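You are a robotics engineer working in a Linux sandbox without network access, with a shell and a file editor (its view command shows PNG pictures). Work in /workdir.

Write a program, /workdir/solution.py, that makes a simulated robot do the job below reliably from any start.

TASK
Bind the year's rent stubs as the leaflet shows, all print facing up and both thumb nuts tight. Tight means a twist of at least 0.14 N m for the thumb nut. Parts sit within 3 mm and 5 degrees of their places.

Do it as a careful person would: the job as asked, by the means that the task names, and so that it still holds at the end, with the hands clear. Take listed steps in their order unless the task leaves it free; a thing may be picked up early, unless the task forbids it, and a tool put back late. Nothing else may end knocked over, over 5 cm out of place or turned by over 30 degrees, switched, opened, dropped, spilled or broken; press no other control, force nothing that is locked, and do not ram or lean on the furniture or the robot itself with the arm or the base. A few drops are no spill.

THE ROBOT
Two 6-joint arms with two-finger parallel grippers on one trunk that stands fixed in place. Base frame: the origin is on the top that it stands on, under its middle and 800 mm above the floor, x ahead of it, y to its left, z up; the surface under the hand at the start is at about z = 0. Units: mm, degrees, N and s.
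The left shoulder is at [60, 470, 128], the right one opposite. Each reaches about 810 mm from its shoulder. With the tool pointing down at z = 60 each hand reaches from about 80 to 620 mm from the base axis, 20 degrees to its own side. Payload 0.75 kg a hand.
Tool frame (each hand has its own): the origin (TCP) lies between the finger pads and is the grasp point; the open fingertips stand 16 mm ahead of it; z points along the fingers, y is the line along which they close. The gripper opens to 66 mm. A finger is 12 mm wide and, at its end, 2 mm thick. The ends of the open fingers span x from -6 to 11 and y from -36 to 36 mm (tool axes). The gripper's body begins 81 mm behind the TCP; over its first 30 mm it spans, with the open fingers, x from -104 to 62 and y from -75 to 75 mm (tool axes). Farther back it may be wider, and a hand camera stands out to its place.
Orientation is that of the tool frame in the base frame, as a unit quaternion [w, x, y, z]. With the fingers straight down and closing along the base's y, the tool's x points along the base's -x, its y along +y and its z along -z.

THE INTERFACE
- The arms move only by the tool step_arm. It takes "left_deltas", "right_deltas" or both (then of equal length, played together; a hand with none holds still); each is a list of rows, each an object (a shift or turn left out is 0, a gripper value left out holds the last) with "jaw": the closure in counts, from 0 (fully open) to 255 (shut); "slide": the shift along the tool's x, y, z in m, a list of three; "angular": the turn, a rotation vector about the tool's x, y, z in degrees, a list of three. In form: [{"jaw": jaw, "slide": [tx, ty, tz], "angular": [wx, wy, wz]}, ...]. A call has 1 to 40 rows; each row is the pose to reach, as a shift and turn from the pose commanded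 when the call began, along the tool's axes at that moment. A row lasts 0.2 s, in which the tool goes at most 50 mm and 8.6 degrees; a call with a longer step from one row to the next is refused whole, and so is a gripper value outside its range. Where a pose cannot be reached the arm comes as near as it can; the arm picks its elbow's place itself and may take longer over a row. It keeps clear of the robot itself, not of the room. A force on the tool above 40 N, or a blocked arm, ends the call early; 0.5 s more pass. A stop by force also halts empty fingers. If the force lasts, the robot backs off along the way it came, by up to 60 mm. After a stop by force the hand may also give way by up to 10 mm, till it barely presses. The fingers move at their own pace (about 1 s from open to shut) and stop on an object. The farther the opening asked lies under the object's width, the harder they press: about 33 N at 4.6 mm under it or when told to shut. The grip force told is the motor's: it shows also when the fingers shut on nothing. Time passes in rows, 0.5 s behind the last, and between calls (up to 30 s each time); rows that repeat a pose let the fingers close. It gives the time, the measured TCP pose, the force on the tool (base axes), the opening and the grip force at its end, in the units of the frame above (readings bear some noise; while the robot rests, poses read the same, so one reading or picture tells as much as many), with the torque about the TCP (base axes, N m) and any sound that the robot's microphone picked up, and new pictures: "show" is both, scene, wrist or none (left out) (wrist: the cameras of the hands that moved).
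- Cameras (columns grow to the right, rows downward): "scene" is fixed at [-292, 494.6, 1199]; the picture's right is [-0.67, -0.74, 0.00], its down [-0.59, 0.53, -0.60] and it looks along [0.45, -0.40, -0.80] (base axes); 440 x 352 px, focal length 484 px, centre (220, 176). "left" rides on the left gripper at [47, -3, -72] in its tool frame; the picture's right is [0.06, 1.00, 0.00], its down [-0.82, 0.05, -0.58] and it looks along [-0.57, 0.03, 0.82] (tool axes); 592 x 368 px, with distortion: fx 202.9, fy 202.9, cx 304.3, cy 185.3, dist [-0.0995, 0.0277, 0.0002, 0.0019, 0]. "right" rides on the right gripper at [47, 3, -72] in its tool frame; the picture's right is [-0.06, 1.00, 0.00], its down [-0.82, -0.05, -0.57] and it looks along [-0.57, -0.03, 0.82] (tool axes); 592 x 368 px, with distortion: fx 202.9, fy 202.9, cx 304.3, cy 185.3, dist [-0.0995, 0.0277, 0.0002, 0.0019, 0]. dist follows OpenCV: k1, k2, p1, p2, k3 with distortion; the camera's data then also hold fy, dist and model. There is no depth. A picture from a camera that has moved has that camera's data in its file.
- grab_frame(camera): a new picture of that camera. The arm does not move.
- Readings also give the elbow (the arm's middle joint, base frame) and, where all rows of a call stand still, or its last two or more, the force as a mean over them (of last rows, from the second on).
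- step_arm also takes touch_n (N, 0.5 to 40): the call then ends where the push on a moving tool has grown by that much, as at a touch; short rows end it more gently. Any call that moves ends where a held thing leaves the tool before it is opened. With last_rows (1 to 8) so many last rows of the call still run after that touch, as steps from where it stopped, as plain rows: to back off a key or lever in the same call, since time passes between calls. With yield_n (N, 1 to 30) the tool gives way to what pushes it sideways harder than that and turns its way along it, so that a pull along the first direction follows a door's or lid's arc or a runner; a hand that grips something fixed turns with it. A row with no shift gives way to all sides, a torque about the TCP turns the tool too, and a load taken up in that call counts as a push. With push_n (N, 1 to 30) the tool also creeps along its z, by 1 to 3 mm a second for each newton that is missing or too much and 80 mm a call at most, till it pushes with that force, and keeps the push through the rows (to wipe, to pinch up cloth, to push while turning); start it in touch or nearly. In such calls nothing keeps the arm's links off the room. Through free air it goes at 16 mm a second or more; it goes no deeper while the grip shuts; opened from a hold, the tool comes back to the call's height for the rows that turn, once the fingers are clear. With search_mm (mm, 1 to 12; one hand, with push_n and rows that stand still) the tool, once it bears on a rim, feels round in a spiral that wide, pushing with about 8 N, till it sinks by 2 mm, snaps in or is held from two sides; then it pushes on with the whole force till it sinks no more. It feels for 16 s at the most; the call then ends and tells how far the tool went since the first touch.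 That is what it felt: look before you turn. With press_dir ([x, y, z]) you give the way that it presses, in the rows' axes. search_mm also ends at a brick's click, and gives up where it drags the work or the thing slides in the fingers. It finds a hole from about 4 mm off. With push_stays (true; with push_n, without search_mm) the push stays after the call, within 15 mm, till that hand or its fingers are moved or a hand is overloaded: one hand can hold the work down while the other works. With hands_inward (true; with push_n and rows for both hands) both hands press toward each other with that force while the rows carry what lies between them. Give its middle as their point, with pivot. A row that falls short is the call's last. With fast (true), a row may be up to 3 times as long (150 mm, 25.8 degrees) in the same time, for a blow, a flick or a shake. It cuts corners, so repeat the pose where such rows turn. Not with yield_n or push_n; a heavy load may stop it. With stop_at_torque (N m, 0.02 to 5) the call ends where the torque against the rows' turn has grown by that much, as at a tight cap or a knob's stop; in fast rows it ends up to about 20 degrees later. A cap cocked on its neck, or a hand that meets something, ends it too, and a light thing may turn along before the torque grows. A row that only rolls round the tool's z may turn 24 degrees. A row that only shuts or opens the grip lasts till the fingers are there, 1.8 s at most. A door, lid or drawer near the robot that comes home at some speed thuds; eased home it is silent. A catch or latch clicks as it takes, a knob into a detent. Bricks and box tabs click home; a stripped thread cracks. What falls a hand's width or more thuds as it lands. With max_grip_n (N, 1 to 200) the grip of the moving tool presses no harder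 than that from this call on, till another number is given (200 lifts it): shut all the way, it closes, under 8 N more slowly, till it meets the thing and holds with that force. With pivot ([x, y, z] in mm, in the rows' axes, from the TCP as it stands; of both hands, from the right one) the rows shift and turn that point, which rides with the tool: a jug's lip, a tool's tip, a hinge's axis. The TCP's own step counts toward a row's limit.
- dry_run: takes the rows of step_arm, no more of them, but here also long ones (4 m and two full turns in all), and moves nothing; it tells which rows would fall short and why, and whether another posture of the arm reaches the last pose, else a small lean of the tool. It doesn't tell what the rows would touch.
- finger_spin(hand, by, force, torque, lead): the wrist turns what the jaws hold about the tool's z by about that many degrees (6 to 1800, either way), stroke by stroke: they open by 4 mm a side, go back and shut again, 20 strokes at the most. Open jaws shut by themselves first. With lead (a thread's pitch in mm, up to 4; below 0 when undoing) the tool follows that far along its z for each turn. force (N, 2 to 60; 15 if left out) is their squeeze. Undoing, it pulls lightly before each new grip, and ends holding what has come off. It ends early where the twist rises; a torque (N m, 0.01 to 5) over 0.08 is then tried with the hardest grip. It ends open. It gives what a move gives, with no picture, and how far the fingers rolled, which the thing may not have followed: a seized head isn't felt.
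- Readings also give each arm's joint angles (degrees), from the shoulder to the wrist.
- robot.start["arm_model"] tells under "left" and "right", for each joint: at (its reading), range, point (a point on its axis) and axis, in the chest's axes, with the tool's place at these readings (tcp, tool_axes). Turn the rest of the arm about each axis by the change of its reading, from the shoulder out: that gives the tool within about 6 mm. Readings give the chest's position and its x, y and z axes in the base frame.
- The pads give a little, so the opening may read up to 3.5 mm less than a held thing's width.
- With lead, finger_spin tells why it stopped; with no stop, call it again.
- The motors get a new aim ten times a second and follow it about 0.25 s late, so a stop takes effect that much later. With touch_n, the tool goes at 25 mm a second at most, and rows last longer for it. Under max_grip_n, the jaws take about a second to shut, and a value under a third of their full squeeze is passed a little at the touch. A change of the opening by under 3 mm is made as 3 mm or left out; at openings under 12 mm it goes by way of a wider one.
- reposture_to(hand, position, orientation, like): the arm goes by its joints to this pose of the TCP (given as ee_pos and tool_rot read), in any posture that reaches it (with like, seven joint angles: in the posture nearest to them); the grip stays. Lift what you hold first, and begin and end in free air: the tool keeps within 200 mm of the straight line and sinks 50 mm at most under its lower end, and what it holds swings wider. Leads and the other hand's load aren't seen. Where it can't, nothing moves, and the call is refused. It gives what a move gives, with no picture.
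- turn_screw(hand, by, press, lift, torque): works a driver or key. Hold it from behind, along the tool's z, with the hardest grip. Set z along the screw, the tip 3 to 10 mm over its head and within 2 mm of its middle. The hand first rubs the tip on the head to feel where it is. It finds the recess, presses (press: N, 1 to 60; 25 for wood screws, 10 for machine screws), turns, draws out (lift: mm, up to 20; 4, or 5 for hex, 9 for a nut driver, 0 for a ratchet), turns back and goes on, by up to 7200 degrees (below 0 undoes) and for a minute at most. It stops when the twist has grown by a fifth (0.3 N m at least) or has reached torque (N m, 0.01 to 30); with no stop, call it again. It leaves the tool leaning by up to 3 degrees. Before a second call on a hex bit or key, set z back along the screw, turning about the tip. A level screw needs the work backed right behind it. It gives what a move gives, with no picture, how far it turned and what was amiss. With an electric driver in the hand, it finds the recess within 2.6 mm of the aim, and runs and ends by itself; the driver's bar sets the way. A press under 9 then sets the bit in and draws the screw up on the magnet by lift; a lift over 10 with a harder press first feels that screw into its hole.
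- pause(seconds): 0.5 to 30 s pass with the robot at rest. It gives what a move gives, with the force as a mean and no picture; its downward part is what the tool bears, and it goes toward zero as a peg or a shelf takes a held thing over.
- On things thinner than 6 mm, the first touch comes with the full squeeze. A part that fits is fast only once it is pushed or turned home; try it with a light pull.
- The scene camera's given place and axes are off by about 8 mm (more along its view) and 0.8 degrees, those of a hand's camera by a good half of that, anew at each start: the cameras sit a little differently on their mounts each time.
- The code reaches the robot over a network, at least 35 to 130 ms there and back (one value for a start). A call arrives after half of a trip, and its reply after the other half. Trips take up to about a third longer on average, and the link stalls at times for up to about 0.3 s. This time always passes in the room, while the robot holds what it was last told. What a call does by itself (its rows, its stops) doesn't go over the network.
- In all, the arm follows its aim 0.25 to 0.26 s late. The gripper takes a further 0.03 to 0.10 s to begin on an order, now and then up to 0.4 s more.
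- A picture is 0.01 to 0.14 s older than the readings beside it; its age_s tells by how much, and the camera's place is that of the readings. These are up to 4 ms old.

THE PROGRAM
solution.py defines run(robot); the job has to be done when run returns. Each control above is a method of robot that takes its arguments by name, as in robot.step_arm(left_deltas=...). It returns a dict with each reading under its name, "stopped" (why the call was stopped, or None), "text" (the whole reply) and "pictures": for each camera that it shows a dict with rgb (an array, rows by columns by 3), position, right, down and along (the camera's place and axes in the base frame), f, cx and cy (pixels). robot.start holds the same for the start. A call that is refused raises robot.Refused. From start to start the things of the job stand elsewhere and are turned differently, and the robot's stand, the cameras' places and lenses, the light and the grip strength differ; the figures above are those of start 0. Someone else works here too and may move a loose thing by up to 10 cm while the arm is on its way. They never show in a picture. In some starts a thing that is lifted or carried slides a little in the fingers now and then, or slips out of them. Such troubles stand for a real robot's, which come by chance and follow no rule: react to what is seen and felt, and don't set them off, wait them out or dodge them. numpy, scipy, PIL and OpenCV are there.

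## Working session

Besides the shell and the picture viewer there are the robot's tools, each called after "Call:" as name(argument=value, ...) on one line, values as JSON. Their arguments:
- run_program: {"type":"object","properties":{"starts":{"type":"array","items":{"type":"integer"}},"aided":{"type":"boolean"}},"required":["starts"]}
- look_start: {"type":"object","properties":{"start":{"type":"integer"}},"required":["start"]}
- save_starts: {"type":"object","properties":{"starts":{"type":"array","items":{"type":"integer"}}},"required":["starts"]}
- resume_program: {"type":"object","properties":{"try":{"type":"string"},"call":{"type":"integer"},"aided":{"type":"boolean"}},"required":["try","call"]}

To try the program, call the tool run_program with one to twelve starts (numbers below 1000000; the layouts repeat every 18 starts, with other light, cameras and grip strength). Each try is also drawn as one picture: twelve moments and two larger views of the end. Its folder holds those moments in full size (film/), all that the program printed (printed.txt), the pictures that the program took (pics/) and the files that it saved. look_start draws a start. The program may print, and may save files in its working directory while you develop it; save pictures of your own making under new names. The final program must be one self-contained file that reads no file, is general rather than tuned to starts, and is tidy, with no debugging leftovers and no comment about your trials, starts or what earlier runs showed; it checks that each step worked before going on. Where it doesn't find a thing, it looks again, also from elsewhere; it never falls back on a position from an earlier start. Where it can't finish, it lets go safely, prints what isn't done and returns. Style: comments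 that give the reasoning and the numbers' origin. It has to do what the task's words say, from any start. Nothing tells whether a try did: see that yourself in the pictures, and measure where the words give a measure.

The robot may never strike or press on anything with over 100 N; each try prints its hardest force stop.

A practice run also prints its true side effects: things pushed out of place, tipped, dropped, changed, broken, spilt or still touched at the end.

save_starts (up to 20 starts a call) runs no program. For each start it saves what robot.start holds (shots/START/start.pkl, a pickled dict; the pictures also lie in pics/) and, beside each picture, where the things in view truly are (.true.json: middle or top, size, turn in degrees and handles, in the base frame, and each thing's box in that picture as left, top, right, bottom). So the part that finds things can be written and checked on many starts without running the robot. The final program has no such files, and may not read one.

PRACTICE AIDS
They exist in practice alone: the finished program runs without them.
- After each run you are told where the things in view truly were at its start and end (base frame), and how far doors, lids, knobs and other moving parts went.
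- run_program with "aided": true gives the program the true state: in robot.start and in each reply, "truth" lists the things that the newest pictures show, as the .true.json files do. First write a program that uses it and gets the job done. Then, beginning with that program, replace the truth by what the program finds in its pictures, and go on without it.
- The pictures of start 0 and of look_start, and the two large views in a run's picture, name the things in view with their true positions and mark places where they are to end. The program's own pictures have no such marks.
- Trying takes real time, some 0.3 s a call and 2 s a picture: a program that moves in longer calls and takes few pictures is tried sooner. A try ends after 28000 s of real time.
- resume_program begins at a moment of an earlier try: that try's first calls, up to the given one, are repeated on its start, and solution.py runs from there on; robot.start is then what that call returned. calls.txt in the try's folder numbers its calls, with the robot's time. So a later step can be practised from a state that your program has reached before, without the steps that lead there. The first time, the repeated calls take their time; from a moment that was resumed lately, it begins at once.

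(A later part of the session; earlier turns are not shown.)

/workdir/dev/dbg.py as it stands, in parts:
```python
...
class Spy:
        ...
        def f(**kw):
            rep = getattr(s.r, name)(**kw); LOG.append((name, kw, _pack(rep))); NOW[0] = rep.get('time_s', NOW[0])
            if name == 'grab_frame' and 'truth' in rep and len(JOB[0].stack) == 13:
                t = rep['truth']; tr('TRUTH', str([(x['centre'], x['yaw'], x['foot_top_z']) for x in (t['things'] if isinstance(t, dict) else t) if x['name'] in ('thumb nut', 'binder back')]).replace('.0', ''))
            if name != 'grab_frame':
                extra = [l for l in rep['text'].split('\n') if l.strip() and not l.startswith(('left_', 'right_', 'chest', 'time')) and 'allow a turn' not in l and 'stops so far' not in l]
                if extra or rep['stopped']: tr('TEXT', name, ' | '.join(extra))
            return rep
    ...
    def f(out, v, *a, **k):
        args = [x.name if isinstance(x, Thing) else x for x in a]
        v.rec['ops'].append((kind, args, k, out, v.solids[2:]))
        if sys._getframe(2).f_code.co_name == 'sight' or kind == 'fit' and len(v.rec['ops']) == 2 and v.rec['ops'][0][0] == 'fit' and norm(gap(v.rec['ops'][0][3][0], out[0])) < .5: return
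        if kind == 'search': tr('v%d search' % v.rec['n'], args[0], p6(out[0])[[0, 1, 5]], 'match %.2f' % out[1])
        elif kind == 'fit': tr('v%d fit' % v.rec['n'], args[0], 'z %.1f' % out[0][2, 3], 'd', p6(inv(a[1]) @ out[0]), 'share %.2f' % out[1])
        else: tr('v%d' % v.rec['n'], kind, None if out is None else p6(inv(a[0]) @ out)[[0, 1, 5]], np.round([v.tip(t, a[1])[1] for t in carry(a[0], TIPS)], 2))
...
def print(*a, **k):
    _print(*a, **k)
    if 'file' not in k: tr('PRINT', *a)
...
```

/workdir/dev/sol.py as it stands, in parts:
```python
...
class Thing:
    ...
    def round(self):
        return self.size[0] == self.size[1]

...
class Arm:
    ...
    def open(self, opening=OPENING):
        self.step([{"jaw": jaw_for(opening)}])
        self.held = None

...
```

```bash
cd /workdir && sed -n 1,290p src/e_job.py
```

```text
# ------------------------------------------------------------------ the job

BINDER_X = 205.0        # where both arms reach the posts with ease
TIP_HEIGHT = 11.5       # fingertips in a grasp: midway between a board and the cards on its rails
LEAN = 50.0             # leaning so far, the gripper's rail passes under the riser's top
STROKE = 330.0          # of the wrist on a nut, within its range of 350

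# Points on the bulky parts of a hand, in the tool frame: the rail that the fingers run on, the
# housing opposite the camera, and the wrist.
HAND = np.array([(x, y, z) for x in (-21, 21) for y in np.linspace(-75, 75, 7) for z in (-79, -89, -99)]
                + [(x, y, z) for x in (-104, -70, -30, 30) for y in (-30, 30) for z in range(-96, -200, -12)])


class Job:
    def __init__(self, robot):
        self.arms = [Arm(robot, "left"), Arm(robot, "right")]
        self.back = Thing("binder back", MAROON, (150, 68, 6), 6.0, 0)
        self.parts = leaflet_order()
        self.bar, *self.nuts = self.parts[-3:]
        self.stack = [self.back]
        self.riser = []         # its solids
        self.vacated = []       # (size, pose) of the parts that have been taken
        self.corrections = {}   # to the binder's pose as each lookout shows it

    @property
    def height(self):
        """Of the stack, without the nuts."""
        return sum(part.size[2] for part in self.stack if not part.round)

    @property
    def face(self):
        """The binder as it looks from above: the uppermost sheet, and the bar on it if that is there."""
        sheet = [part for part in self.stack if part.seat == (0, 0)][-1]
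        bar = [np.add(self.bar.outline, (0, 0, POST_Y, POST_Y))] * (self.bar in self.stack)
        return replace(sheet, size=(*sheet.size[:2], min(self.height, 34)), side=0, top=self.height,
                       labels=(*sheet.labels, *bar),
                       pose=nudged(self.back.pose, (0, 0, self.height - self.back.top)))

    def look(self, arm):
        view = arm.look()
        if arm.held:
            view.solids.append(arm.held.solid(view.tool @ arm.grip, 1.5))
        return view

    def park(self, arm):
        arm.travel(level(220, 300 * arm.side, 180, -90 * arm.side) @ DOWN)

    # ---- finding out where everything is

    def sight(self, view, things):
        """Sightings of the things' corners; a thing seen for the first time gets its pose."""
        sightings = []
        for thing in things:
            if thing.pose is None and thing.side != -view.arm.side:
                guess, match = view.search(thing, (300, 260 * thing.side, thing.top), 190, thing.yaws)
            elif thing.pose is not None and view.sees(carry(thing.pose, thing.corners())).sum() >= 3:
                guess, match = view.search(thing, thing.pose[:3, 3], 60, yaw_of(thing.pose) + np.arange(-16, 17, 4))
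            else:
                continue
            if match < (0.7 if thing.pose is None else 0.55):
                continue
            frame, share = view.fit(thing, guess, (5, 5, 8, 3, 3, 4))
            points = thing.corners()[view.sees(carry(frame, thing.corners()))]
            if share > 0.6 and len(points) >= 3:
                sightings.append((view, thing, points, view.pixels(carry(frame, points))))
                if thing.pose is None:
                    thing.pose = guess
        return sightings

    def survey(self):
        """Looks at the parts from many sides, which shows where they lie and how the arms err."""
        marks = [self.back] + self.parts[:-3]
        views, ahead = [], []
        for arm in self.arms:
            arm.travel(level(260, 260 * arm.side, 260, 0) @ DOWN, opening=OPENING)
        for arm in self.arms:
            s = arm.side

            def visit(x, y, z, yaw, tilt=(0, 0, 0)):
                arm.move(nudged(level(x, y, z, yaw) @ DOWN, turn=tilt))
                views.append(arm.look())
                self.sight(views[-1], [thing for thing in marks if thing.pose is None])
            visit(210, 190 * s, 250, 0)
            visit(335, 200 * s, 250, 0)
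            visit(330, 110 * s, 290, 0, (0, -42, 0))
            ahead.append(views[-1])
            x, y = np.mean([t.pose[:2, 3] for t in marks if t.side == s and t.pose is not None], axis=0)
            visit(x - 10, y + 50 * s, 170, 0, (25 * s, 0, 0))
            visit(x - 10, y - 50 * s, 170, 0, (-25 * s, 0, 0))
            visit(x - 30, y - 50 * s, 170, 80 * s)
            visit(x - 60, y, 90, 0)
            visit(x - 30, y + 50 * s, 150, -90 * s)
            visit(x - 50, y - 20 * s, 130, -90 * s, (40 * s, 0, 0))
            visit(220, 20 * s, 170, -90 * s)
            self.park(arm)
        for _ in range(2):
            calibrate(self.arms, [one for view in views for one in self.sight(view, marks)])
        self.find_riser(ahead)

    def find_riser(self, views):
        """The riser's top overhangs the desk just where a hand's rail is in a grasp."""
        foot = LeafletFoot("leaflet", GREY, (420, 8, 0), 135.0, 0)
        for view in views:
            view.place()
        at, match = max((view.search(foot, (500, 30, foot.top), 120, np.arange(-112, -65, 1.5)) for view in views),
                        key=lambda found: found[1])
        if match < 0.4:
            raise Stuck("the riser with the leaflet wasn't found")
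        # The riser is 500 wide and its planks 12 thick; it begins 32 before the leaflet. 5 mm are added.
        self.riser = [box(at, (-255, -37, -15), (255, 190, 5))]
        self.riser += [box(at, (x - 11, -37, -135), (x + 11, 190, 0)) for x in (-244, 244)]

    def clear(self, tool, lift=60):
        """Whether a hand stays off the riser at this pose, and on its way straight up from it."""
        points = np.concatenate([carry(tool, HAND) + (0, 0, z) for z in np.arange(0, lift + 1, 10)])
        return not any((points @ solid[:, :3].T + solid[:, 3] < 0).all(1).any() for solid in self.riser)

    def find(self, arm, thing):
        """Seeks a thing from high above: where it was last seen, then from other places."""
        spots = [(x, y * arm.side) for x, y in ((210, 200), (320, 200), (250, 40), (260, 340), (140, 160))]
        if thing.pose is not None:
            aside = (30, 190 * arm.side) if arm.held else (-20, 0)      # what is held hides what is below
            spots.insert(0, (thing.pose[:2, 3] + aside).clip((150, -400), (330, 400)))
        for x, y in spots:
            above = level(x, y, 220, 0) @ DOWN
            if arm.room(above) < 0:
                continue
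            arm.travel(above, opening=None if arm.held else OPENING)
            view = self.look(arm)
            if thing.side:
                view.solids.append(box(self.back.pose, (-75, -34, -5), (75, 34, POST_LENGTH + 10)))
            guess, match = view.search(thing, (x + 20, y, thing.top), 200, thing.yaws)
            if match > 0.55:
                thing.pose = guess
                return
        raise Stuck(f"the {thing.name} wasn't found")

    def spot(self, view, thing):
        """Measures a loose thing anew, if it shows near where it was. It may lie lower, or askew."""
        yaws = thing.yaws[abs(wrapped(2 * (thing.yaws - yaw_of(thing.pose)))) < 30]
        guess, match = view.search(thing, thing.pose[:3, 3], 16 if thing.round else 40, yaws)
        if match < 0.45:
            return False
        frame, share = view.fit(thing, guess, (3, 3, 0.05 if thing.round else 3, 0.3, 0.3, 3))
        if share > 0.5:
            thing.pose = frame
        return share > 0.5

    # ---- the binder back

    def working_place(self):
        """Midway between the boards, lying as the parts do."""
        edges, yaws = [], []
        for side in (1, -1):
            parts = [part for part in self.parts if part.side == side and part.pose is not None]
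            yaws.append(np.median([yaw_of(part.pose) % 180 - 180 for part in parts]))
            along = level(0, 0, 0, yaws[-1])[:3, 0]
            end = side * max((side * carry(part.pose, part.corners()) @ along).max() for part in parts)
            edges.append((end - BINDER_X * along[0]) / along[1])
        return level(BINDER_X, np.clip(np.mean(edges), -45, 45), self.back.top, np.mean(yaws))

    def inspect_back(self, arm):
        """Measures the bare back and tells from its posts which way round it lies."""
        back = self.back
        for _ in range(3):
            x, y = back.pose[:2, 3]
            arm.travel(level(min(x - 15, 300), y, 170, 0) @ DOWN, opening=OPENING)
            view = self.look(arm)
            if self.spot(view, back):
                back.pose = max((level(*back.pose[:2, 3], back.top, yaw_of(back.pose) + turn) for turn in (0, 180)),
                                key=lambda frame: sum(view.tip(tip, 3)[1] for tip in carry(frame, TIPS)))
                return
            self.find(arm, back)
        raise Stuck("the binder back couldn't be measured")

    def bring_back(self):
        """Carries the back by a post to where both arms can work on it."""
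        back, place = self.back, self.working_place()
        if back.pose is None:
            self.find(self.arms[0], back)
        arm = self.arms[int(back.pose[1, 3] < 0)]
        for _ in range(6):
            self.inspect_back(arm)
            way = gap(back.pose, place)
            if norm(way[:2]) < 20 and abs(way[5]) < 12:
                return self.park(arm)
            plans = []
            for turn in (way[5], way[5] / 2):
                route = [level(*(back.pose[:2, 3] + share * way[:2]), 0, yaw_of(back.pose) + share * turn)
                         for share in np.linspace(0, 1, 6)]
                for x in (-POST_X, POST_X):
                    for yaw in range(0, 360, 30):
                        tools = [frame @ level(x, POST_Y, 38, yaw) @ DOWN for frame in route]
                        if all(self.clear(tool) for tool in tools):
                            plans.append((min(arm.room(tool) for tool in tools), tools, route[-1]))
                # Poses 36 degrees apart at most: 20 to spare at each means the roll never meets its end.
                plans = [plan for plan in plans if plan[0] > 20]
                if plans:
                    break
            else:
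                raise Stuck("the binder back is out of reach")
            _, tools, end = max(plans, key=lambda plan: plan[0])
            arm.travel(tools[0], opening=40)
            arm.settle(tools[0], 2, 2)
            arm.shut(40)
            if 2 < arm.width < 7:
                arm.move(*[nudged(tool, (0, 0, 14)) for tool in tools], tools[-1], pace=22)
                back.pose = nudged(end, (0, 0, back.top))
            arm.open(40)
        raise Stuck("the binder back couldn't be brought within reach of both hands")

    # ---- taking a thing

    def grasps(self, arm, thing, lean=0, along=0):
        """The free tool poses with the fingertips on either side of a thing, the best first.

        The best puts the camera at the end that will point to the arm's own side on the binder.
        """
        depth = TIP_HEIGHT - thing.top + 3 * abs(np.sin(np.radians(lean)))
        frame = level(*thing.pose[:3, 3], yaw_of(thing.pose))
        grasps = [frame @ level(along, 0, depth, yaw + 90 - 90 * arm.side) @ DOWN @ pose(turn=(0, lean, 0))
                  @ pose((0, 0, -FINGERTIP)) for yaw in (0, 180)]
        return [grasp for grasp in grasps if arm.room(grasp) > 3 and self.clear(grasp, 10 if lean or along else 60)]

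    def pinch(self, arm, thing, grasp):
        """Lowers the open fingers round the thing and shuts them; the opening tells if they have it."""
        arm.open(thing.size[1] + 10)
        if not arm.move(nudged(grasp, (0, 0, 14)), grasp, pace=15) or gap(grasp, arm.tool)[2] > 5.5:
            return False                               # a finger stands on something
        arm.settle(grasp, 2, 1.5, tries=3)
        arm.shut(12 if thing.size[2] < 3 else 20)      # cards are squeezed no more than they need
        if self.has(arm, thing):
            arm.held, arm.grip = thing, inv(arm.tool) @ thing.pose
            arm.grip[1, 3] = 0                         # the fingers centre it
        else:
            arm.open()
        return arm.held is thing

    def has(self, arm, thing):
        return -4 < arm.width - thing.size[1] < 2.5

    def shift(self, arm, thing, grasp, way):
        """Lays a thing a little way off without turning it."""
        if self.pinch(arm, thing, grasp):
            arm.move(nudged(grasp, (0, 0, 6)), nudged(grasp, way + (0, 0, 6)), nudged(grasp, way), pace=12)
            arm.open()
            thing.pose, grasp = nudged(thing.pose, way), nudged(grasp, way)
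        return grasp

    def draw_out(self, arm, thing):
        """Fetches a thing from beside the riser with a leaning hand and lays it where its like has lain."""
        def leaning():
            inward = [grasp for grasp in self.grasps(arm, thing, LEAN) if arm.side * grasp[1, 2] > 0]
            if not inward:
                raise Stuck(f"the {thing.name} is out of reach")
            return inward[0]
        grasp = leaning()
        others = [part.pose[:3, 3] for part in self.parts if part not in self.stack and part.pose is not None]
        ways = [frame[:3, 3] - thing.pose[:3, 3] for size, frame in self.vacated
                if size == thing.size and min(norm(frame[:3, 3] - other) for other in others) > 65]
        # Failing that, 12 mm nearer: a card still lies well on its 40 mm rails.
        way = min((way for way in ways if way[0] < -50), key=norm, default=np.array([-12, 0, 0])) * (1, 1, 0)
        over = np.array([0, 0, thing.top - TIP_HEIGHT + 5])
        front = nudged(grasp, over + (-80, way[1], 0))
        arm.travel(nudged(front, (0, 0, 12)), opening=OPENING)
        arm.settle(front, 3, 1.5)
        arm.move(nudged(grasp, over), pace=15)
        if self.spot(self.look(arm), thing):
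            grasp = self.shift(arm, thing, leaning(), way)
        else:
            thing.pose = None
        arm.move(nudged(grasp, over), front, pace=15)

    def make_room(self, arm, thing, view):
        """Where a neighbour leaves no room for a finger, takes a thing by a free end and lays it clear."""
        clutter = view.clutter(thing, 0)
        if clutter.max() < 0.12:
            return False
        along = min((-38, 38), key=lambda x: view.clutter(thing, x).max())
        grasps = [grasp for lean in (0, -10, 10, -20, 20) for grasp in self.grasps(arm, thing, lean, along)]
        if not grasps or view.clutter(thing, along).max() > clutter.max():
            return False
        self.shift(arm, thing, grasps[0], 11 * np.sign(clutter[0] - clutter[1]) * thing.pose[:3, 1])
        return True

    def take(self, arm, thing):
        """Picks a thing up from wherever it lies now."""
        shifts = 0
        for _ in range(8):
```

```bash
cd /workdir && sed -n 290,530p src/e_job.py; cat dev/dbg.py; cat dev/res.py; cat dev/rp.py; cat dev/ed.py
```

```text
        for _ in range(8):
            if thing.pose is None:
                self.find(arm, thing)
            grasps = self.grasps(arm, thing)
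            if not grasps:
                self.draw_out(arm, thing)
                continue
            # From 45 mm up and a little toward the camera the whole thing shows.
            arm.travel(grasps[0] @ pose((8, 0, -45)), opening=OPENING)
            view = self.look(arm)
            if not self.spot(view, thing):
                self.find(arm, thing)
                continue
            aimed, grasps = grasps[0], self.grasps(arm, thing)
            if not grasps or norm(gap(aimed, grasps[0])) > 12:
                continue
            if thing.size[1] > 30 and shifts < 2 and self.make_room(arm, thing, view):
                shifts += 1
                continue
            if self.pinch(arm, thing, grasps[0]):
                self.vacated.append((thing.size, thing.pose))
                arm.move(nudged(grasps[0], (0, 0, 30)), pace=15)
                if self.regard(arm):
                    return
                self.put_back(arm)
        raise Stuck(f"the {thing.name} couldn't be picked up")

    def regard(self, arm):
        """Measures how the thing sits in the fingers. Gives the view, or None if it isn't held properly."""
        if not self.has(arm, arm.held):
            return None
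        view = arm.look()
        # A wide search would rather take the edge of a like colour behind, so a narrow one vies with it.
        frame, share = max((view.fit(arm.held, view.tool @ arm.grip, (3, 3, 0.05, 1, 1, 1) if arm.held.round else (3, 1, 2, 2, 4, 2), reaches)
                            for reaches in ((3, 2), (14, 7, 4, 2))), key=lambda fit: fit[1])
        if share > 0.4:
            arm.grip = inv(view.tool) @ frame
        view.solids.append(arm.held.solid(view.tool @ arm.grip, 1.5))
        return view

    def put_back(self, arm):
        """Lays what the fingers still hold where it was taken from."""
        if arm.width > 0.7 * arm.held.size[1]:
            grasp = arm.held.pose @ inv(arm.grip)
            arm.travel(nudged(grasp, (0, 0, 25)))
            arm.move(nudged(grasp, (0, 0, 2)), pace=8)
        arm.open()

    # ---- putting it over the posts

    def find_binder(self, arm):
        face, before = self.face, yaw_of(self.back.pose)
        self.find(arm, face)
        self.back.pose = level(*face.pose[:2, 3], self.back.top, before + wrapped(2 * (yaw_of(face.pose) - before)) / 2)

    def by_bar(self, view):
        """The binder's pose by the clamp bar, against which the tips don't stand out; None if it doesn't show."""
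        face = self.face
        guess, match = view.search(face, face.pose[:3, 3], 36, yaw_of(face.pose) + np.arange(-30, 31, 3))
        view.solids += [nut.solid(guess @ pose((*nut.seat, 16)), 5) for nut in self.nuts if nut in self.stack]
        frame, share = view.fit(self.bar, guess @ pose((0, POST_Y, 0)), (4, 4, 0.05, 0.1, 0.1, 3), (10, 5, 2))
        if match > 0.3 and share > 0.6:
            return frame @ pose((0, -POST_Y, self.back.top - self.height))

    def overhead(self, end):
        """The tool above the binder, with its camera over the post at that end."""
        return self.back.pose @ level(0, POST_Y, POST_LENGTH + 40, 90 + 90 * end) @ DOWN

    def over_tips(self, arm, height):
        """The tool when the held part's holes are so far above the posts' tips."""
        return self.back.pose @ pose((*arm.held.seat, POST_LENGTH + arm.held.size[2] + height)) @ inv(arm.grip)

    def lookout(self, arm, end):
        """The tool swung aside about the post under its camera: then no part that it holds hides a tip."""
        swung = self.back.pose @ level(end * POST_X, POST_Y, POST_LENGTH + 38, end * 58)
        return swung @ level(-52 * end, -54, 0, 90 + 90 * end) @ DOWN

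    def sight_in(self, arm, end):
        """Learns how far the lookout misplaces the posts, by seeing them from where the hand threads."""
        for _ in range(3):
            arm.travel(self.back.pose @ level(0, 0, POST_LENGTH + 26, 90 + 90 * end) @ DOWN, opening=OPENING)
            view = self.look(arm)
            if self.stack == [self.back]:
                frame, share = view.fit(self.back, self.back.pose, (4, 4, 3, 0.1, 0.1, 3))
                if share > 0.7:
                    arm.faults[FOOT[2]] += self.back.top - frame[2, 3]
                    view.place()
            true = view.posts(self.back.pose, 7)
            if true is not None:
                self.back.pose = true
                arm.move(self.lookout(arm, end))
                seeming = self.look(arm).posts(true, 5)
                if seeming is not None:
                    self.corrections[arm.name, end] = inv(seeming) @ true
                    return
            self.find_binder(arm)
        raise Stuck("the posts weren't found")

    def engage(self, arm):
        """Lowers the holes onto the tips in two short steps, since a miss pushes the part out of the grip."""
        arm.move(self.over_tips(arm, 14), self.over_tips(arm, 5), pace=20)
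        arm.settle(self.over_tips(arm, 4), 0.9, 2)
        for depth in (4, 8):
            arm.move(self.over_tips(arm, -depth), pace=2)
            view = self.regard(arm)
            if view is None:
                return False
            sunk = POST_LENGTH - carry(inv(self.back.pose) @ view.tool @ arm.grip, arm.held.holes)[:, 2].max()
            tr('SUNK', arm.held.name, round(sunk, 1))
            if sunk > 4:
                return True
            if sunk < 0.7:
                break
        arm.move(self.over_tips(arm, 8), pace=4)
        return False

    def thread(self, arm, part):
        """Puts the held part over the posts and onto the stack. False if it has to be taken anew."""
        end = np.sign(arm.grip[0, 0])
        key = (arm.name, part.name if part.round else end)
        # Hole and chamfer allow 1.7 mm; after two misses the tries go round that far from the aim.
        for x, y in ((0, 0), (0, 0), (1, 0), (-1, 0), (0, 1), (0, -1), (1, 1), (-1, -1), (1, -1), (-1, 1)):
            arm.travel(self.overhead(end) if part.round else self.lookout(arm, end))
            view = self.regard(arm)
            if view is None:
                break
            frame = self.by_bar(view) if part.round else view.posts(self.back.pose, 9)
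            if frame is None:
                self.find_binder(arm)
                continue
            correction = self.corrections.get(key, np.eye(4)) @ pose((1.2 * x, 1.2 * y, 0))
            self.back.pose = frame @ correction
            if self.engage(arm):
                self.corrections[key] = correction
                if not part.round:
                    # Where the fingertips stand out below a card, it is let go just before they touch.
                    below = max(0, FINGERTIP - arm.grip[2, 3] - part.size[2])
                    arm.move(self.over_tips(arm, self.height - self.back.top - POST_LENGTH + below + 1.5), pace=6)
                arm.open()
                self.stack.append(part)
                arm.move(arm.rise(TRAVEL_HEIGHT), pace=20)
                arm.look()
                return True
        self.put_back(arm)
        return False

    def add(self, part):
        arm = self.arms[int(part.side < 0)]
        for _ in range(4):
            self.take(arm, part)
            if self.thread(arm, part):
                return self.park(arm)
        raise Stuck(f"the {part.name} wouldn't go over the posts")

    # ---- the nuts

    def locate(self, arm):
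        """Measures the closed binder anew with that arm's camera."""
        for _ in range(3):
            arm.travel(self.overhead(-arm.side), opening=OPENING)
            frame = self.by_bar(arm.look())
            if frame is not None:
                self.back.pose = frame
                return
            self.find_binder(arm)
        raise Stuck("the clamp bar wasn't found on the binder")

    def approach(self, arm, nut, top):
        self.locate(arm)
        nut.pose = self.back.pose @ pose((*nut.seat, top - self.back.top))
        arm.move(nudged(arm.tool, (*gap(arm.tool, nut.pose)[:2], 0)), opening=40)

    def close_in(self, arm, nut, wrist):
        """Winds the wrist back and centres the open fingers on the nut's upper two thirds."""
        arm.roll(wrist, rise=nut.pose[2, 3] + FINGERTIP + 5 - arm.tool[2, 3])
        frame, share = arm.look().fit(nut, nut.pose, (3, 3, 0.05, 0.1, 0.1, 0.1), (14, 7, 4, 2))
        if share > 0.4:
            nut.pose = frame
        arm.settle(level(*nut.pose[:3, 3] + (0, 0, 7), yaw_of(arm.tool @ DOWN)) @ DOWN, 1.2, 1.5, tries=3)

    def hold_down(self, arm):
        """Presses shut fingers on the back's ledge, leaning out over its corner, away from the other hand."""
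        end = -arm.side
        for _ in range(3):
            self.locate(arm)
            touch = self.back.pose @ pose((68 * end, 22, 2.5), (-25, 25 * end, 0)) @ level(0, 0, FINGERTIP, 90) @ DOWN
            near, away = touch @ pose((0, 0, -6)), touch @ pose((0, 0, -120))
            arm.travel(away, opening=0)
            arm.move(near, pace=20)
            arm.settle(near, 1.5, 2)
            arm.move(touch, nudged(touch, (0, 0, -6)), pace=3)     # the arm springs by about 2 N a mm
            if arm.push > 6 and abs(gap(touch, arm.tool)[2]) < 4:
                return near, away
            arm.move(near, away, pace=20)
        raise Stuck("the binder couldn't be held down")

    def tighten(self, arm, nut):
        """Screws a nut down and tight while the other hand keeps the binder from turning along."""
        helper = self.arms[int(arm.side > 0)]
        way_out = self.hold_down(helper)
        top = self.back.top + POST_LENGTH - NUT_SLIDE + nut.size[2]
        self.approach(arm, nut, top)
        for k in range(11):
            self.close_in(arm, nut, -STROKE / 2)
            arm.shut(22 if k < 7 else 200)
            if not self.has(arm, nut):
                arm.open(40)
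                self.approach(arm, nut, top)
                continue
            for wrist in (-55, 55, 165):
                arm.roll(wrist)
            top = max(self.height + nut.size[2] - 0.5, top - PITCH * STROKE / 360)
            nut.pose = level(*arm.tool[:2, 3], top, 0)
            if k == 10:
                for wrist in (160, 150, 120): arm.roll(wrist)
            arm.open(40)
        self.park(arm)
        helper.move(*way_out, pace=20)
        self.park(helper)

    def work(self):
        self.survey()
        self.bring_back()
        for arm in self.arms:
            self.sight_in(arm, -arm.side)
            self.park(arm)
        for part in self.parts:
            self.add(part)
        for arm, nut in zip(self.arms[::-1], self.nuts):
            self.tighten(arm, nut)
            return


def run(robot):
    job = Job(robot)
    try:
        job.work()
    except Stuck as reason:
        print(reason)


# ======================= development only =======================
import pickle, time, traceback, sys, os, glob
np.set_printoptions(precision=2, suppress=True, linewidth=200)
cv2.setNumThreads(1)
LOG = []; VIEWS = []; STATES = {}; NOW = [0.0]; JOB = []
TR = open('trace.txt', 'w')
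def tr(*a): print('%4d %6.1f' % (len(LOG) - 1, NOW[0]), *a, file=TR, flush=True)
def p6(T): return np.r_[T[:3, 3], turn_of(T)]
def _pack(rep):
    rep = dict(rep)
    rep['pictures'] = {k: dict(v, rgb=None) for k, v in (rep.get('pictures') or {}).items()}
    return rep
class Spy:
    def __init__(s, robot):
        NOW[0] = robot.start['time_s']; s.r = robot; s.start = robot.start; s.Refused = robot.Refused; LOG.append(('start', {}, _pack(robot.start)))
    def __getattr__(s, name):
        def f(**kw):
            rep = getattr(s.r, name)(**kw); LOG.append((name, kw, _pack(rep))); NOW[0] = rep.get('time_s', NOW[0])
            if name == 'grab_frame' and 'truth' in rep and len(JOB[0].stack) == 13:
                t = rep['truth']; tr('TRUTH', str([(x['centre'], x['yaw'], x['foot_top_z']) for x in (t['things'] if isinstance(t, dict) else t) if x['name'] in ('thumb nut', 'binder back')]).replace('.0', ''))
            if name != 'grab_frame':
                extra = [l for l in rep['text'].split('\n') if l.strip() and not l.startswith(('left_', 'right_', 'chest', 'time')) and 'allow a turn' not in l and 'stops so far' not in l]
                if extra or rep['stopped']: tr('TEXT', name, ' | '.join(extra))
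            return rep
        return f
def _wrap(cls, name, after, before=None):
    old = getattr(cls, name)
    def new(self, *a, **k):
        if before: before(self, *a, **k)
        out = old(self, *a, **k); after(out, self, *a, **k); return out
    setattr(cls, name, new)
def _view(out, v, arm, shot):
    v.rec = dict(n=len(VIEWS), call=len(LOG) - 1, arm=arm.name, q=v.q, width=v.width, faults=arm.faults.copy(), ops=[], by=sys._getframe(3).f_code.co_name + '<' + sys._getframe(4).f_code.co_name,
                 held=arm.held and arm.held.name, grip=None if arm.grip is None else arm.grip.copy(), stack=len(JOB[0].stack), back=JOB[0].back.pose,
                 shot=dict(shot, rgb=None))
    os.makedirs('v', exist_ok=True); cv2.imwrite('v/%03d.png' % len(VIEWS), v.rgb[..., ::-1]); VIEWS.append(v.rec)
_wrap(View, '__init__', _view)
def _op(kind):
    def f(out, v, *a, **k):
        args = [x.name if isinstance(x, Thing) else x for x in a]
        v.rec['ops'].append((kind, args, k, out, v.solids[2:]))
        if sys._getframe(2).f_code.co_name == 'sight' or kind == 'fit' and len(v.rec['ops']) == 2 and v.rec['ops'][0][0] == 'fit' and norm(gap(v.rec['ops'][0][3][0], out[0])) < .5: return
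        if kind == 'search': tr('v%d search' % v.rec['n'], args[0], p6(out[0])[[0, 1, 5]], 'match %.2f' % out[1])
        elif kind == 'fit': tr('v%d fit' % v.rec['n'], args[0], 'z %.1f' % out[0][2, 3], 'd', p6(inv(a[1]) @ out[0]), 'share %.2f' % out[1])
        else: tr('v%d' % v.rec['n'], kind, None if out is None else p6(inv(a[0]) @ out)[[0, 1, 5]], np.round([v.tip(t, a[1])[1] for t in carry(a[0], TIPS)], 2))
    return f
_wrap(View, 'clutter', lambda out, v, t, a: tr('   clutter', a, out))
for _n in ('search', 'fit', 'posts', 'bores'):
    if hasattr(View, _n): _wrap(View, _n, _op(_n))
def _move(out, arm, *t, **k):
    tr('   move', arm.name[0], t[-1][:3, 3].round(0), 'err', gap(t[-1], arm.tool), 'F', LOG[-1][2].get(arm.name + '_force'), 'w', arm.width, '' if out else 'STOPPED')
    LOG[-1][2]['dbg'] = dict(arm=arm.name, want=arm.joints_for(t[-1], arm.q), q=arm.q, aim=arm.aim, lead=arm.lead.copy())
_wrap(Arm, 'move', _move)
_wrap(Arm, 'shut', lambda out, arm, f: tr('   shut', arm.width))
_wrap(Arm, 'roll', lambda out, arm, a, *r, **k: tr('   roll %.0f -> %.1f twist %.2f push %.1f w %.1f' % (a, arm.q[5], arm.twist, arm.push, arm.width), arm.tool[:3, 3], '' if out else 'STOPPED'))
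def _stage(name):
    def before(job, *a, **k):
        tr('==', name, [getattr(x, 'name', x) for x in a if not isinstance(x, np.ndarray)])
        if name in ('add', 'bring_back', 'run_down', 'tighten'):
            robots = [arm.robot for arm in job.arms]
            STATES[NOW[0]] = (name, len(LOG) - 1, pickle.dumps(([{k: v for k, v in arm.__dict__.items() if k not in ('robot', 'held')} for arm in job.arms],
                [t.pose for t in [job.back] + job.parts], len(job.stack), {k: v for k, v in job.__dict__.items() if k not in ('arms', 'back', 'parts', 'stack', 'bar', 'nuts') and not callable(v)})))
    _wrap(Job, name, lambda *a, **k: None, before)
for _n in ('survey', 'bring_back', 'add', 'take', 'draw_out', 'thread', 'find', 'run_down', 'tighten', 'hold_down'):
    if hasattr(Job, _n): _stage(_n)
_wrap(Job, '__init__', lambda out, job, r: None, lambda job, r: JOB.append(job))
_print = print
def print(*a, **k):
    _print(*a, **k)
    if 'file' not in k: tr('PRINT', *a)
def _restore(job, robot):
    """on resume: finds the earlier run by its robot time and loads the job's state"""
    t = robot.start['time_s']
    for key, (name, call, blob, start) in RESUME.items():
        if abs(key[0] - t) < 3 and np.allclose(key[1], robot.start['left_ee_pos'] + robot.start['right_ee_pos'], atol=3): break
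    else: raise SystemError('no state for %s' % t)
    arms, poses, n, rest = pickle.loads(blob)
    for arm, d in zip(job.arms, arms): arm.__dict__.update(d); arm.read(robot.start)
    for th, p in zip([job.back] + job.parts, poses): th.pose = p
    job.stack = ([job.back] + job.parts)[:n]; job.__dict__.update(rest)
    job.survey = lambda: None
    if name != 'bring_back': job.bring_back = lambda: None
    if job.corrections: job.sight_in = lambda *a: None
    if name == 'fasten':
        for a in job.arms: a.aim_known = False; a.lead = LEAD.copy()
    add = job.add; job.add = lambda part: part in job.stack or add(part)
_run = run
def run(robot):
    spy = Spy(robot)
    if robot.start['time_s'] > 1:
        spy.start = min(RESUME.items(), key=lambda kv: abs(kv[0][0] - robot.start['time_s']))[1][3]; LOG[0] = ('start', {}, spy.start)
        _wrap(Job, '__init__', lambda out, job, r: _restore(job, robot))
    try:
        _run(spy)
    finally:
        pickle.dump((LOG, VIEWS, STATES), open('log.pkl', 'wb')); print('cpu %.0f' % time.process_time())
# res.py RUN[:stagecount] ... -> dev/resume.py with the states; prints the call numbers
import sys,pickle,base64,zlib; sys.path.insert(0,'/workdir/dev')
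out={}
for a in sys.argv[1:]:
    run,k=a.split(':'); L,V,S=pickle.load(open(f'/workdir/runs/{run}/log.pkl','rb'))
    t,(name,call,blob)=list(S.items())[int(k)]; rep=L[call][2]
    out[(t,tuple(rep['left_ee_pos']+rep['right_ee_pos']))]=(name,call,blob,L[0][2]); print(run,name,'call',call,'t',t)
open('/workdir/dev/resume.py','w').write('import base64,zlib\nRESUME=pickle.loads(zlib.decompress(base64.b64decode(%r)))\n'%base64.b64encode(zlib.compress(pickle.dumps(out))))
import sys,pickle,time; sys.path.insert(0,'/workdir/dev')
import numpy as np, cv2
import sol
from sol import *
np.set_printoptions(precision=2, suppress=True, linewidth=200)
def p6(T): return np.r_[T[:3, 3], turn_of(T)]
class Run:
    """R=Run('012_start0'); R.view(n) rebuilds a View (v.rec has ops: (kind,args,kw,out,solids)); R.thing(name)"""
    def __init__(s,run):
        s.name=run; s.dir=f'/workdir/runs/{run}'; s.L,s.V,s.S=pickle.load(open(s.dir+'/log.pkl','rb')); s.start=s.L[0][2]
        s.job=Job(s)
    def thing(s,name):
        if name=='leaflet': return LeafletFoot("leaflet", GREY, (420, 8, 0), 135.0, 0)
        if 'nut' in name: return s.job.nuts[0]
        return [t for t in [s.job.back]+s.job.parts if t.name==name][0]
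    def view(s,n,solids=False):
        r=s.V[n]; arm=[a for a in s.job.arms if a.name==r['arm']][0]
        arm.q,arm.width=r['q'],r['width']; arm.faults=r['faults'] if r['faults'].any() else [x for x in s.V if x['arm']==r['arm']][-1]['faults']
        v=View(arm,dict(r['shot'],rgb=cv2.imread(s.dir+'/v/%03d.png'%n)[...,::-1])); v.rec=r
        if solids and r['ops']: v.solids+=r['ops'][-1][4]
        return v
def px(u,sc): return tuple(((np.array(u)+.5)*sc-.5).round().astype(int).tolist())
def overlay(view,items=None,sc=2,reach=2):
    im=cv2.resize(view.rgb,None,fx=sc,fy=sc,interpolation=cv2.INTER_CUBIC)
    for thing,frame in items:
        if thing is None:
            for u in view.pixels(carry(frame,TIPS)): cv2.drawMarker(im,px(u,sc),(0,255,0),cv2.MARKER_CROSS,5)
            continue
        pts,found,_=view.trace(thing,frame,reach)
        for u,f in zip(view.pixels(carry(frame,pts)),found):
            cv2.circle(im,px(u,sc),int(sc>1),(0,255,255),-1)
            if np.isfinite(f[0]): cv2.circle(im,px(f,sc),int(sc>1),(255,0,0),-1)
    return im
def shown(R,n,sc=1):
    v=R.view(n); it=[]
    for kind,a,k,out,_ in v.rec['ops']:
        if kind=='posts': it.append((None,a[0] if out is None else out[0] if isinstance(out,tuple) else out))
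        elif kind!='search' or len(v.rec['ops'])==1: it.append((R.thing(a[0]),out[0]))
    im=overlay(v,it,sc); cv2.putText(im,f"{R.name} v{n} {v.rec['by']}",(3,im.shape[0]-5),0,.4,(0,255,0)); return im
def grid(ims,cols,out='/tmp/m.png'):
    H=max(i.shape[0] for i in ims); W=max(i.shape[1] for i in ims)
    m=np.zeros((H*((len(ims)+cols-1)//cols),W*cols,3),np.uint8)
    for k,i in enumerate(ims): m[k//cols*H:k//cols*H+i.shape[0],k%cols*W:k%cols*W+i.shape[1]]=i
    cv2.imwrite(out,m[...,::-1])
PAL=np.array([(150,120,80),(255,255,255),(255,130,180),(110,0,30),(255,255,0),(255,130,0),(0,200,0),(0,80,255)],np.uint8)
if __name__=='__main__':   # rp.py run cols scale n n n
    R=Run(sys.argv[1]); grid([shown(R,int(n),float(sys.argv[3])) for n in sys.argv[4:]],int(sys.argv[2]))
def tipcrops(v,G,reach,sc=6,h=22):
    ims=[]
    for t in carry(G,TIPS):
        p,c=v.tip(t,reach); u=v.pixels(t); o=np.round(u).astype(int)-h
        im=cv2.getRectSubPix(v.rgb,(2*h+1,2*h+1),tuple((o+h).astype(float))); im=cv2.resize(im,None,fx=sc,fy=sc,interpolation=cv2.INTER_CUBIC)
        cv2.drawMarker(im,px(u-o,sc),(0,255,255),cv2.MARKER_CROSS,5)
        a=np.radians(np.arange(0,360,15)); pts=np.concatenate([p+np.c_[r*np.cos(a),r*np.sin(a),0*a-d] for r,d in ((1.5,0),(2.5,1),(2.5,14))])
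        cv2.polylines(im,[cv2.convexHull(np.array([px(q-o,sc) for q in v.pixels(pts)]))],True,(0,255,0),1)
        cv2.putText(im,'v%d %.2f'%(v.rec['n'],c),(2,12),0,.45,(255,255,0)); ims.append(im)
    return ims
def sub(path, old, new):
    s=open('/workdir/'+path).read()
    assert s.count(old)==1,(s.count(old),old[:60])
    open('/workdir/'+path,'w').write(s.replace(old,new))
def between(path, a, b, new):
    """replaces from a up to (not including) b; b None = end"""
    s=open('/workdir/'+path).read()
    assert s.count(a)==1,(s.count(a),a)
    i=s.index(a); j=len(s) if b is None else s.index(b,i+1)
    open('/workdir/'+path,'w').write(s[:i]+new+s[j:])
A,B,C,D,E='src/a_head.py','src/b_things.py','src/c_arm.py','src/d_vision.py','src/e_job.py'
```

View /workdir/start0/pics/000_scene.png

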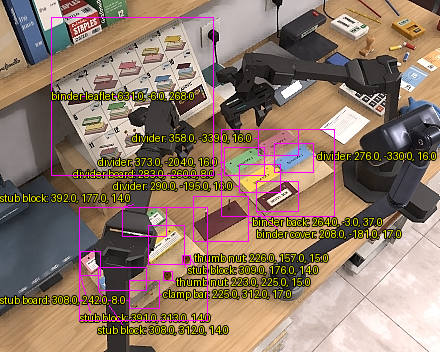

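```bash
cd /workdir && grep -v "move\|search\| fit " runs/025_start0/trace.txt | cut -c1-190 | head -150
```

```text
   2  597.2 == tighten ['right', 'right thumb nut']
   2  597.2 == hold_down ['left']
   4  600.5 TRUTH [([198, 5, 37], -93, [0, 75]), ([215, 45, 71], -106, [64, 78]), ([211, -35, 75], -91, [68, 82])]
  10  613.3 TRUTH [([198, 5, 37], -93, [0, 75]), ([215, 44, 71], -106, [64, 78]), ([211, -36, 75], -91, [68, 82])]
  12  617.2    roll -165 -> -164.0 twist -0.07 push 1.2 w 39.2 [214.32 -30.12 109.48] 
  13  617.2 TRUTH [([198, 5, 37], -93, [0, 75]), ([215, 44, 71], -106, [64, 78]), ([211, -36, 75], -91, [68, 82])]
  16  620.8    shut 21.0
  17  622.6    roll -55 -> -55.5 twist 0.13 push -0.2 w 21.0 [213.87 -35.73  87.45] 
  18  624.5    roll 55 -> 54.4 twist 0.15 push -1.4 w 21.0 [212.86 -35.53  87.24] 
  19  626.3    roll 165 -> 164.8 twist 0.09 push -1.0 w 21.0 [213.6  -34.48  87.23] 
  21  631.8    roll -165 -> -163.9 twist -0.10 push -1.9 w 39.8 [214.   -34.74  97.57] 
  22  631.8 TRUTH [([198, 4, 37], -93, [0, 75]), ([215, 43, 71], -106, [64, 78]), ([211, -37, 74], -61, [67, 81])]
  26  636.4    shut 19.5
  27  638.2    roll -55 -> -55.3 twist 0.11 push -0.2 w 19.5 [212.78 -35.25  88.49] 
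  28  640.2    roll 55 -> 54.7 twist 0.14 push 0.0 w 19.5 [213.46 -35.8   88.43] 
  29  642.0    roll 165 -> 164.5 twist 0.07 push 2.1 w 19.5 [212.3 -37.1  88.1] 
  31  646.9    roll -165 -> -164.2 twist -0.07 push -2.1 w 40.6 [213.1  -37.54  96.35] 
  32  646.9 TRUTH [([198, 4, 37], -93, [0, 75]), ([215, 43, 71], -106, [64, 78]), ([210, -37, 73], -31, [66, 80])]
  35  650.6    shut 20.6
  36  652.9    roll -55 -> -55.5 twist 0.13 push -1.5 w 19.5 [213.68 -37.68  86.62] 
  37  654.8    roll 55 -> 54.6 twist 0.11 push -3.9 w 19.5 [212.19 -36.49  86.53] 
  38  656.6    roll 165 -> 164.6 twist 0.08 push -5.2 w 19.5 [212.34 -35.2   86.25] 
  40  661.7    roll -165 -> -164.0 twist -0.06 push -1.7 w 40.6 [212.2  -35.99  94.41] 
  41  661.7 TRUTH [([197, 3, 37], -93, [0, 75]), ([215, 42, 71], -106, [64, 78]), ([210, -38, 72], 12, [65, 79])]
  44  665.3    shut 21.0
  45  667.6    roll -55 -> -55.0 twist 0.09 push -0.3 w 19.7 [210.63 -36.22  86.44] 
  46  669.5    roll 55 -> 54.4 twist 0.17 push 0.5 w 19.5 [210.81 -36.75  86.49] 
  47  671.3    roll 165 -> 164.6 twist 0.09 push 0.9 w 19.5 [209.53 -38.23  86.38] 
  49  676.4    roll -165 -> -164.0 twist -0.04 push -2.6 w 39.7 [210.06 -37.74  95.96] 
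  50  676.4 TRUTH [([196, 3, 37], -94, [0, 75]), ([214, 42, 71], -107, [64, 78]), ([208, -38, 72], 59, [65, 79])]
  53  680.0    shut 20.6
  54  681.9    roll -55 -> -55.5 twist 0.14 push -0.4 w 19.7 [207.39 -36.61  85.65] 
  55  683.7    roll 55 -> 54.5 twist 0.14 push 0.5 w 19.7 [207.73 -37.66  85.41] 
  56  685.6    roll 165 -> 164.4 twist 0.10 push 4.0 w 19.7 [205.87 -39.88  85.44] 
  58  690.4    roll -165 -> -164.0 twist -0.08 push -4.5 w 39.7 [206.24 -40.71  93.98] 
  59  690.4 TRUTH [([193, 3, 37], -95, [0, 75]), ([212, 41, 71], -108, [64, 78]), ([204, -39, 71], 104, [64, 78])]
  62  694.1    shut 20.8
  63  695.9    roll -55 -> -55.4 twist 0.13 push -5.1 w 19.7 [204.09 -36.49  84.42] 
  64  697.8    roll 55 -> 54.9 twist 0.11 push -2.8 w 19.7 [205.06 -37.42  84.36] 
  65  699.7    roll 165 -> 164.5 twist 0.10 push 2.8 w 19.7 [203.55 -39.8   84.04] 
  67  704.5    roll -165 -> -164.0 twist -0.08 push -2.3 w 39.7 [203.97 -39.59  93.9 ] 
  68  704.5 TRUTH [([191, 3, 37], -96, [0, 75]), ([211, 41, 71], -109, [64, 78]), ([202, -38, 70], 150, [63, 77])]
  70  707.4    shut 20.8
  71  709.2    roll -55 -> -55.6 twist 0.12 push -5.4 w 19.7 [201.73 -36.62  83.62] 
  72  711.0    roll 55 -> 54.6 twist 0.18 push -5.6 w 19.7 [202.3  -37.36  83.66] 
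  73  712.9    roll 165 -> 164.1 twist 0.28 push -0.4 w 19.8 [199.69 -39.05  83.65] 
  75  717.7    roll -165 -> -164.2 twist -0.11 push -3.1 w 39.7 [199.69 -38.96  91.73] 
  76  717.7 TRUTH [([189, 4, 37], -98, [0, 75]), ([209, 41, 71], -111, [64, 78]), ([198, -38, 70], -163, [63, 77])]
  78  720.1    shut 20.5
  79  722.0    roll -55 -> -56.1 twist 0.41 push -5.4 w 20.2 [194.05 -35.41  82.77] 
  80  724.3 TEXT step_arm stopped in row 6 (right hand): the held thing left the tool; the commanded pose is now the measured one
  80  724.3    roll 55 -> 55.0 twist -0.01 push -0.3 w 0.0 [186.87 -38.41  82.45] STOPPED
  81  726.1    roll 165 -> 164.2 twist 0.04 push 0.6 w 0.0 [185.39 -37.1   82.68] 
  83  731.6    roll -165 -> -165.0 twist -0.08 push -0.4 w 40.0 [180.69 -35.7   92.39] 
  84  731.6 TRUTH [([203, 7, 37], -93, [0, 75]), ([220, 46, 71], -106, [64, 78]), ([216, -34, 69], 120, [62, 77])]
  86  734.0    shut 0.0
  91  743.4 TRUTH [([203, 7, 37], -93, [0, 75]), ([220, 46, 71], -106, [64, 78]), ([216, -34, 69], 120, [62, 77])]
  93  747.2    roll -165 -> -164.3 twist -0.05 push 2.1 w 40.0 [218.65 -32.03 103.92] 
  94  747.2 TRUTH [([203, 7, 37], -93, [0, 75]), ([220, 46, 71], -106, [64, 78]), ([216, -34, 69], 120, [62, 77])]
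  98  751.3    shut 19.4
  99  753.5 TEXT step_arm stopped in row 6 (right hand): the held thing left the tool; the commanded pose is now the measured one
  99  753.5    roll -55 -> -77.6 twist 0.02 push 2.2 w 0.0 [219.46 -33.09  86.42] STOPPED
 100  755.6    roll 55 -> 54.0 twist 0.06 push 2.1 w 0.0 [223.02 -35.3   86.48] 
 101  757.4    roll 165 -> 164.1 twist 0.10 push -1.1 w 0.0 [222.57 -36.16  86.24] 
 103  762.7    roll -165 -> -164.6 twist -0.08 push -1.7 w 40.0 [228.66 -39.82  92.1 ] 
 104  762.7 TRUTH [([202, 10, 37], -123, [0, 75]), ([236, 35, 71], -136, [64, 78]), ([193, -32, 69], 89, [62, 77])]
 108  767.1    shut 0.0
 113  776.1 TRUTH [([199, 11, 37], -125, [0, 75]), ([234, 35, 71], -138, [64, 78]), ([188, -30, 69], 87, [62, 77])]
 117  787.7 PRINT cpu 2
```

```bash
cd /workdir && cat > solution.py <<'E'
import numpy as np
def run(robot):
    def stat(name, f, n=12):
        t=np.array([f()['left_ft_torque'] for _ in range(n)]); print(name, t.mean(0).round(3), t.std(0).round(3))
    robot.step_arm(left_deltas=[{'angular':[0,0,8]},{'angular':[0,0,16]}])
    stat('pause.5', lambda: robot.pause(seconds=.5))
    stat('pause2', lambda: robot.pause(seconds=2))
    stat('roll', lambda: robot.step_arm(left_deltas=[{'angular':[0,0,3]}]))
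    stat('roll+4still', lambda: robot.step_arm(left_deltas=[{'angular':[0,0,3]}]*5))
    print(robot.grab_frame(camera='left').keys())
E
```

```text
(no output)
```

Call:
run_program(starts=[0], aided=true)

```text
start 0: the program ran to its end; ended at 76 s after 50 calls; force stops 0; side effects: none; picture: runs/026_start0/film.png
truly, at the start (base frame, mm): binder back middle [264.0, -3.0, 37.0], turned -99.0 degrees; stub block middle [391.0, 313.0, 14.0], turned -89.0 degrees; divider middle [358.0, -339.0, 16.0], turned -96.0 degrees; stub block middle [309.0, 176.0, 14.0], turned -89.0 degrees; divider middle [290.0, -195.0, 16.0], turned -96.0 degrees; stub block middle [392.0, 177.0, 14.0], turned -89.0 degrees; divider middle [373.0, -204.0, 16.0], turned -96.0 degrees; stub block middle [308.0, 312.0, 14.0], turned -89.0 degrees; divider middle [276.0, -330.0, 16.0], turned -96.0 degrees; binder cover middle [208.0, -181.0, 17.0], turned -96.0 degrees; clamp bar middle [225.0, 312.0, 17.0], turned -89.0 degrees; thumb nut middle [223.0, 225.0, 15.0], turned 172.0 degrees; thumb nut middle [226.0, 157.0, 15.0], turned -89.0 degrees; divider board middle [283.0, -260.0, 8.0], turned -96.0 degrees; stub board middle [308.0, 242.0, 8.0], turned -89.0 degrees; binder leaflet middle [631.0, -6.0, 268.0], turned -89.0 degrees
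truly, at the end (base frame, mm): binder back middle [264.0, -3.0, 37.0], turned -99.0 degrees; stub block middle [391.0, 313.0, 14.0], turned -89.0 degrees; divider middle [358.0, -339.0, 16.0], turned -96.0 degrees; stub block middle [309.0, 176.0, 14.0], turned -89.0 degrees; divider middle [290.0, -195.0, 16.0], turned -96.0 degrees; stub block middle [392.0, 177.0, 14.0], turned -89.0 degrees; divider middle [373.0, -204.0, 16.0], turned -96.0 degrees; stub block middle [308.0, 312.0, 14.0], turned -89.0 degrees; divider middle [276.0, -330.0, 16.0], turned -96.0 degrees; binder cover middle [208.0, -181.0, 17.0], turned -96.0 degrees; clamp bar middle [225.0, 312.0, 17.0], turned -89.0 degrees; thumb nut middle [223.0, 225.0, 15.0], turned 172.0 degrees; thumb nut middle [226.0, 157.0, 15.0], turned -89.0 degrees; divider board middle [283.0, -260.0, 8.0], turned -96.0 degrees; stub board middle [308.0, 242.0, 8.0], turned -89.0 degrees; binder leaflet middle [631.0, -6.0, 268.0], turned -89.0 degrees
pause.5 [ 0.092 -0.013  0.124] [0.014 0.023 0.021]
pause2 [0.09  0.    0.123] [0.02  0.02  0.019]
roll [ 0.03  -0.013  0.099] [0.047 0.048 0.017]
roll+4still [ 0.023 -0.02   0.111] [0.07  0.048 0.017]
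dict_keys(['stopped', 'text', 'taken', 'truth', 'pictures'])
```

```bash
cd /workdir && cat > /tmp/t.py <<'E'
import pickle,numpy as np
from scipy.spatial.transform import Rotation
np.set_printoptions(precision=2,suppress=True,linewidth=200)
for run,arm in (('025_start0','right'),('023_start0','left')):
    L,V,S=pickle.load(open(f'runs/{run}/log.pkl','rb'))
    for i,(n,kw,r) in enumerate(L):
        if n=='step_arm' and arm+'_deltas' in kw and 'angular' in kw[arm+'_deltas'][-1] and len(kw[arm+'_deltas'])>4 and np.linalg.norm(kw[arm+'_deltas'][-1]['slide'])<.004 and 15<r[arm+'_width']<25:
            w,x,y,z=r[arm+'_tool_rot']; R=Rotation.from_quat([x,y,z,w]).as_matrix()
            print(run,i,r[arm+'_joint angles'][6],r[arm+'_ft_torque'],'%.3f'%(-R[:,2]@r[arm+'_ft_torque']),r[arm+'_force'])
E
python /tmp/t.py
```

```text
025_start0 17 -55.5 [0.02, -0.04, 0.13] 0.127 [-0.1, -1.3, -0.2]
025_start0 18 54.5 [-0.09, 0.02, 0.15] 0.156 [-0.7, -1.0, -1.4]
025_start0 19 164.8 [-0.08, 0.14, 0.09] 0.099 [-0.1, 1.2, -1.0]
025_start0 27 -55.3 [0.09, 0.0, 0.11] 0.105 [-0.1, -1.4, -0.2]
025_start0 28 54.7 [-0.03, -0.19, 0.14] 0.139 [1.2, 1.9, 0.0]
025_start0 29 164.5 [-0.22, -0.05, 0.07] 0.082 [1.5, 5.2, 2.1]
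025_start0 36 -55.5 [-0.1, -0.03, 0.13] 0.135 [-1.0, -1.9, -1.5]
025_start0 37 54.6 [-0.09, -0.01, 0.11] 0.114 [-0.4, -0.9, -3.9]
025_start0 38 164.6 [0.13, -0.07, 0.08] 0.071 [-0.2, -2.3, -5.2]
025_start0 46 54.4 [-0.06, -0.21, 0.17] 0.170 [0.4, -0.9, 0.5]
025_start0 47 164.6 [-0.2, 0.11, 0.09] 0.105 [1.2, 2.4, 0.9]
025_start0 54 -55.5 [-0.17, 0.02, 0.14] 0.150 [0.2, 1.5, -0.4]
025_start0 55 54.5 [0.07, -0.06, 0.14] 0.134 [0.2, 0.2, 0.5]
025_start0 56 164.4 [-0.2, 0.22, 0.1] 0.117 [1.6, 4.8, 4.0]
025_start0 64 54.9 [0.02, -0.22, 0.11] 0.105 [-0.6, -3.5, -2.8]
025_start0 65 164.5 [-0.32, 0.08, 0.1] 0.121 [0.6, 2.3, 2.8]
025_start0 72 54.6 [0.04, -0.18, 0.18] 0.176 [-1.0, -2.5, -5.6]
025_start0 73 164.1 [-0.27, -0.02, 0.28] 0.294 [-0.3, 0.7, -0.4]
023_start0 12 -164.6 [0.11, -0.01, 0.15] 0.150 [0.6, -0.7, 0.1]
023_start0 25 -164.4 [0.16, -0.06, 0.1] 0.100 [0.2, -1.6, -1.5]
023_start0 39 -164.2 [0.02, 0.0, 0.14] 0.140 [-2.8, 5.4, 0.0]
```

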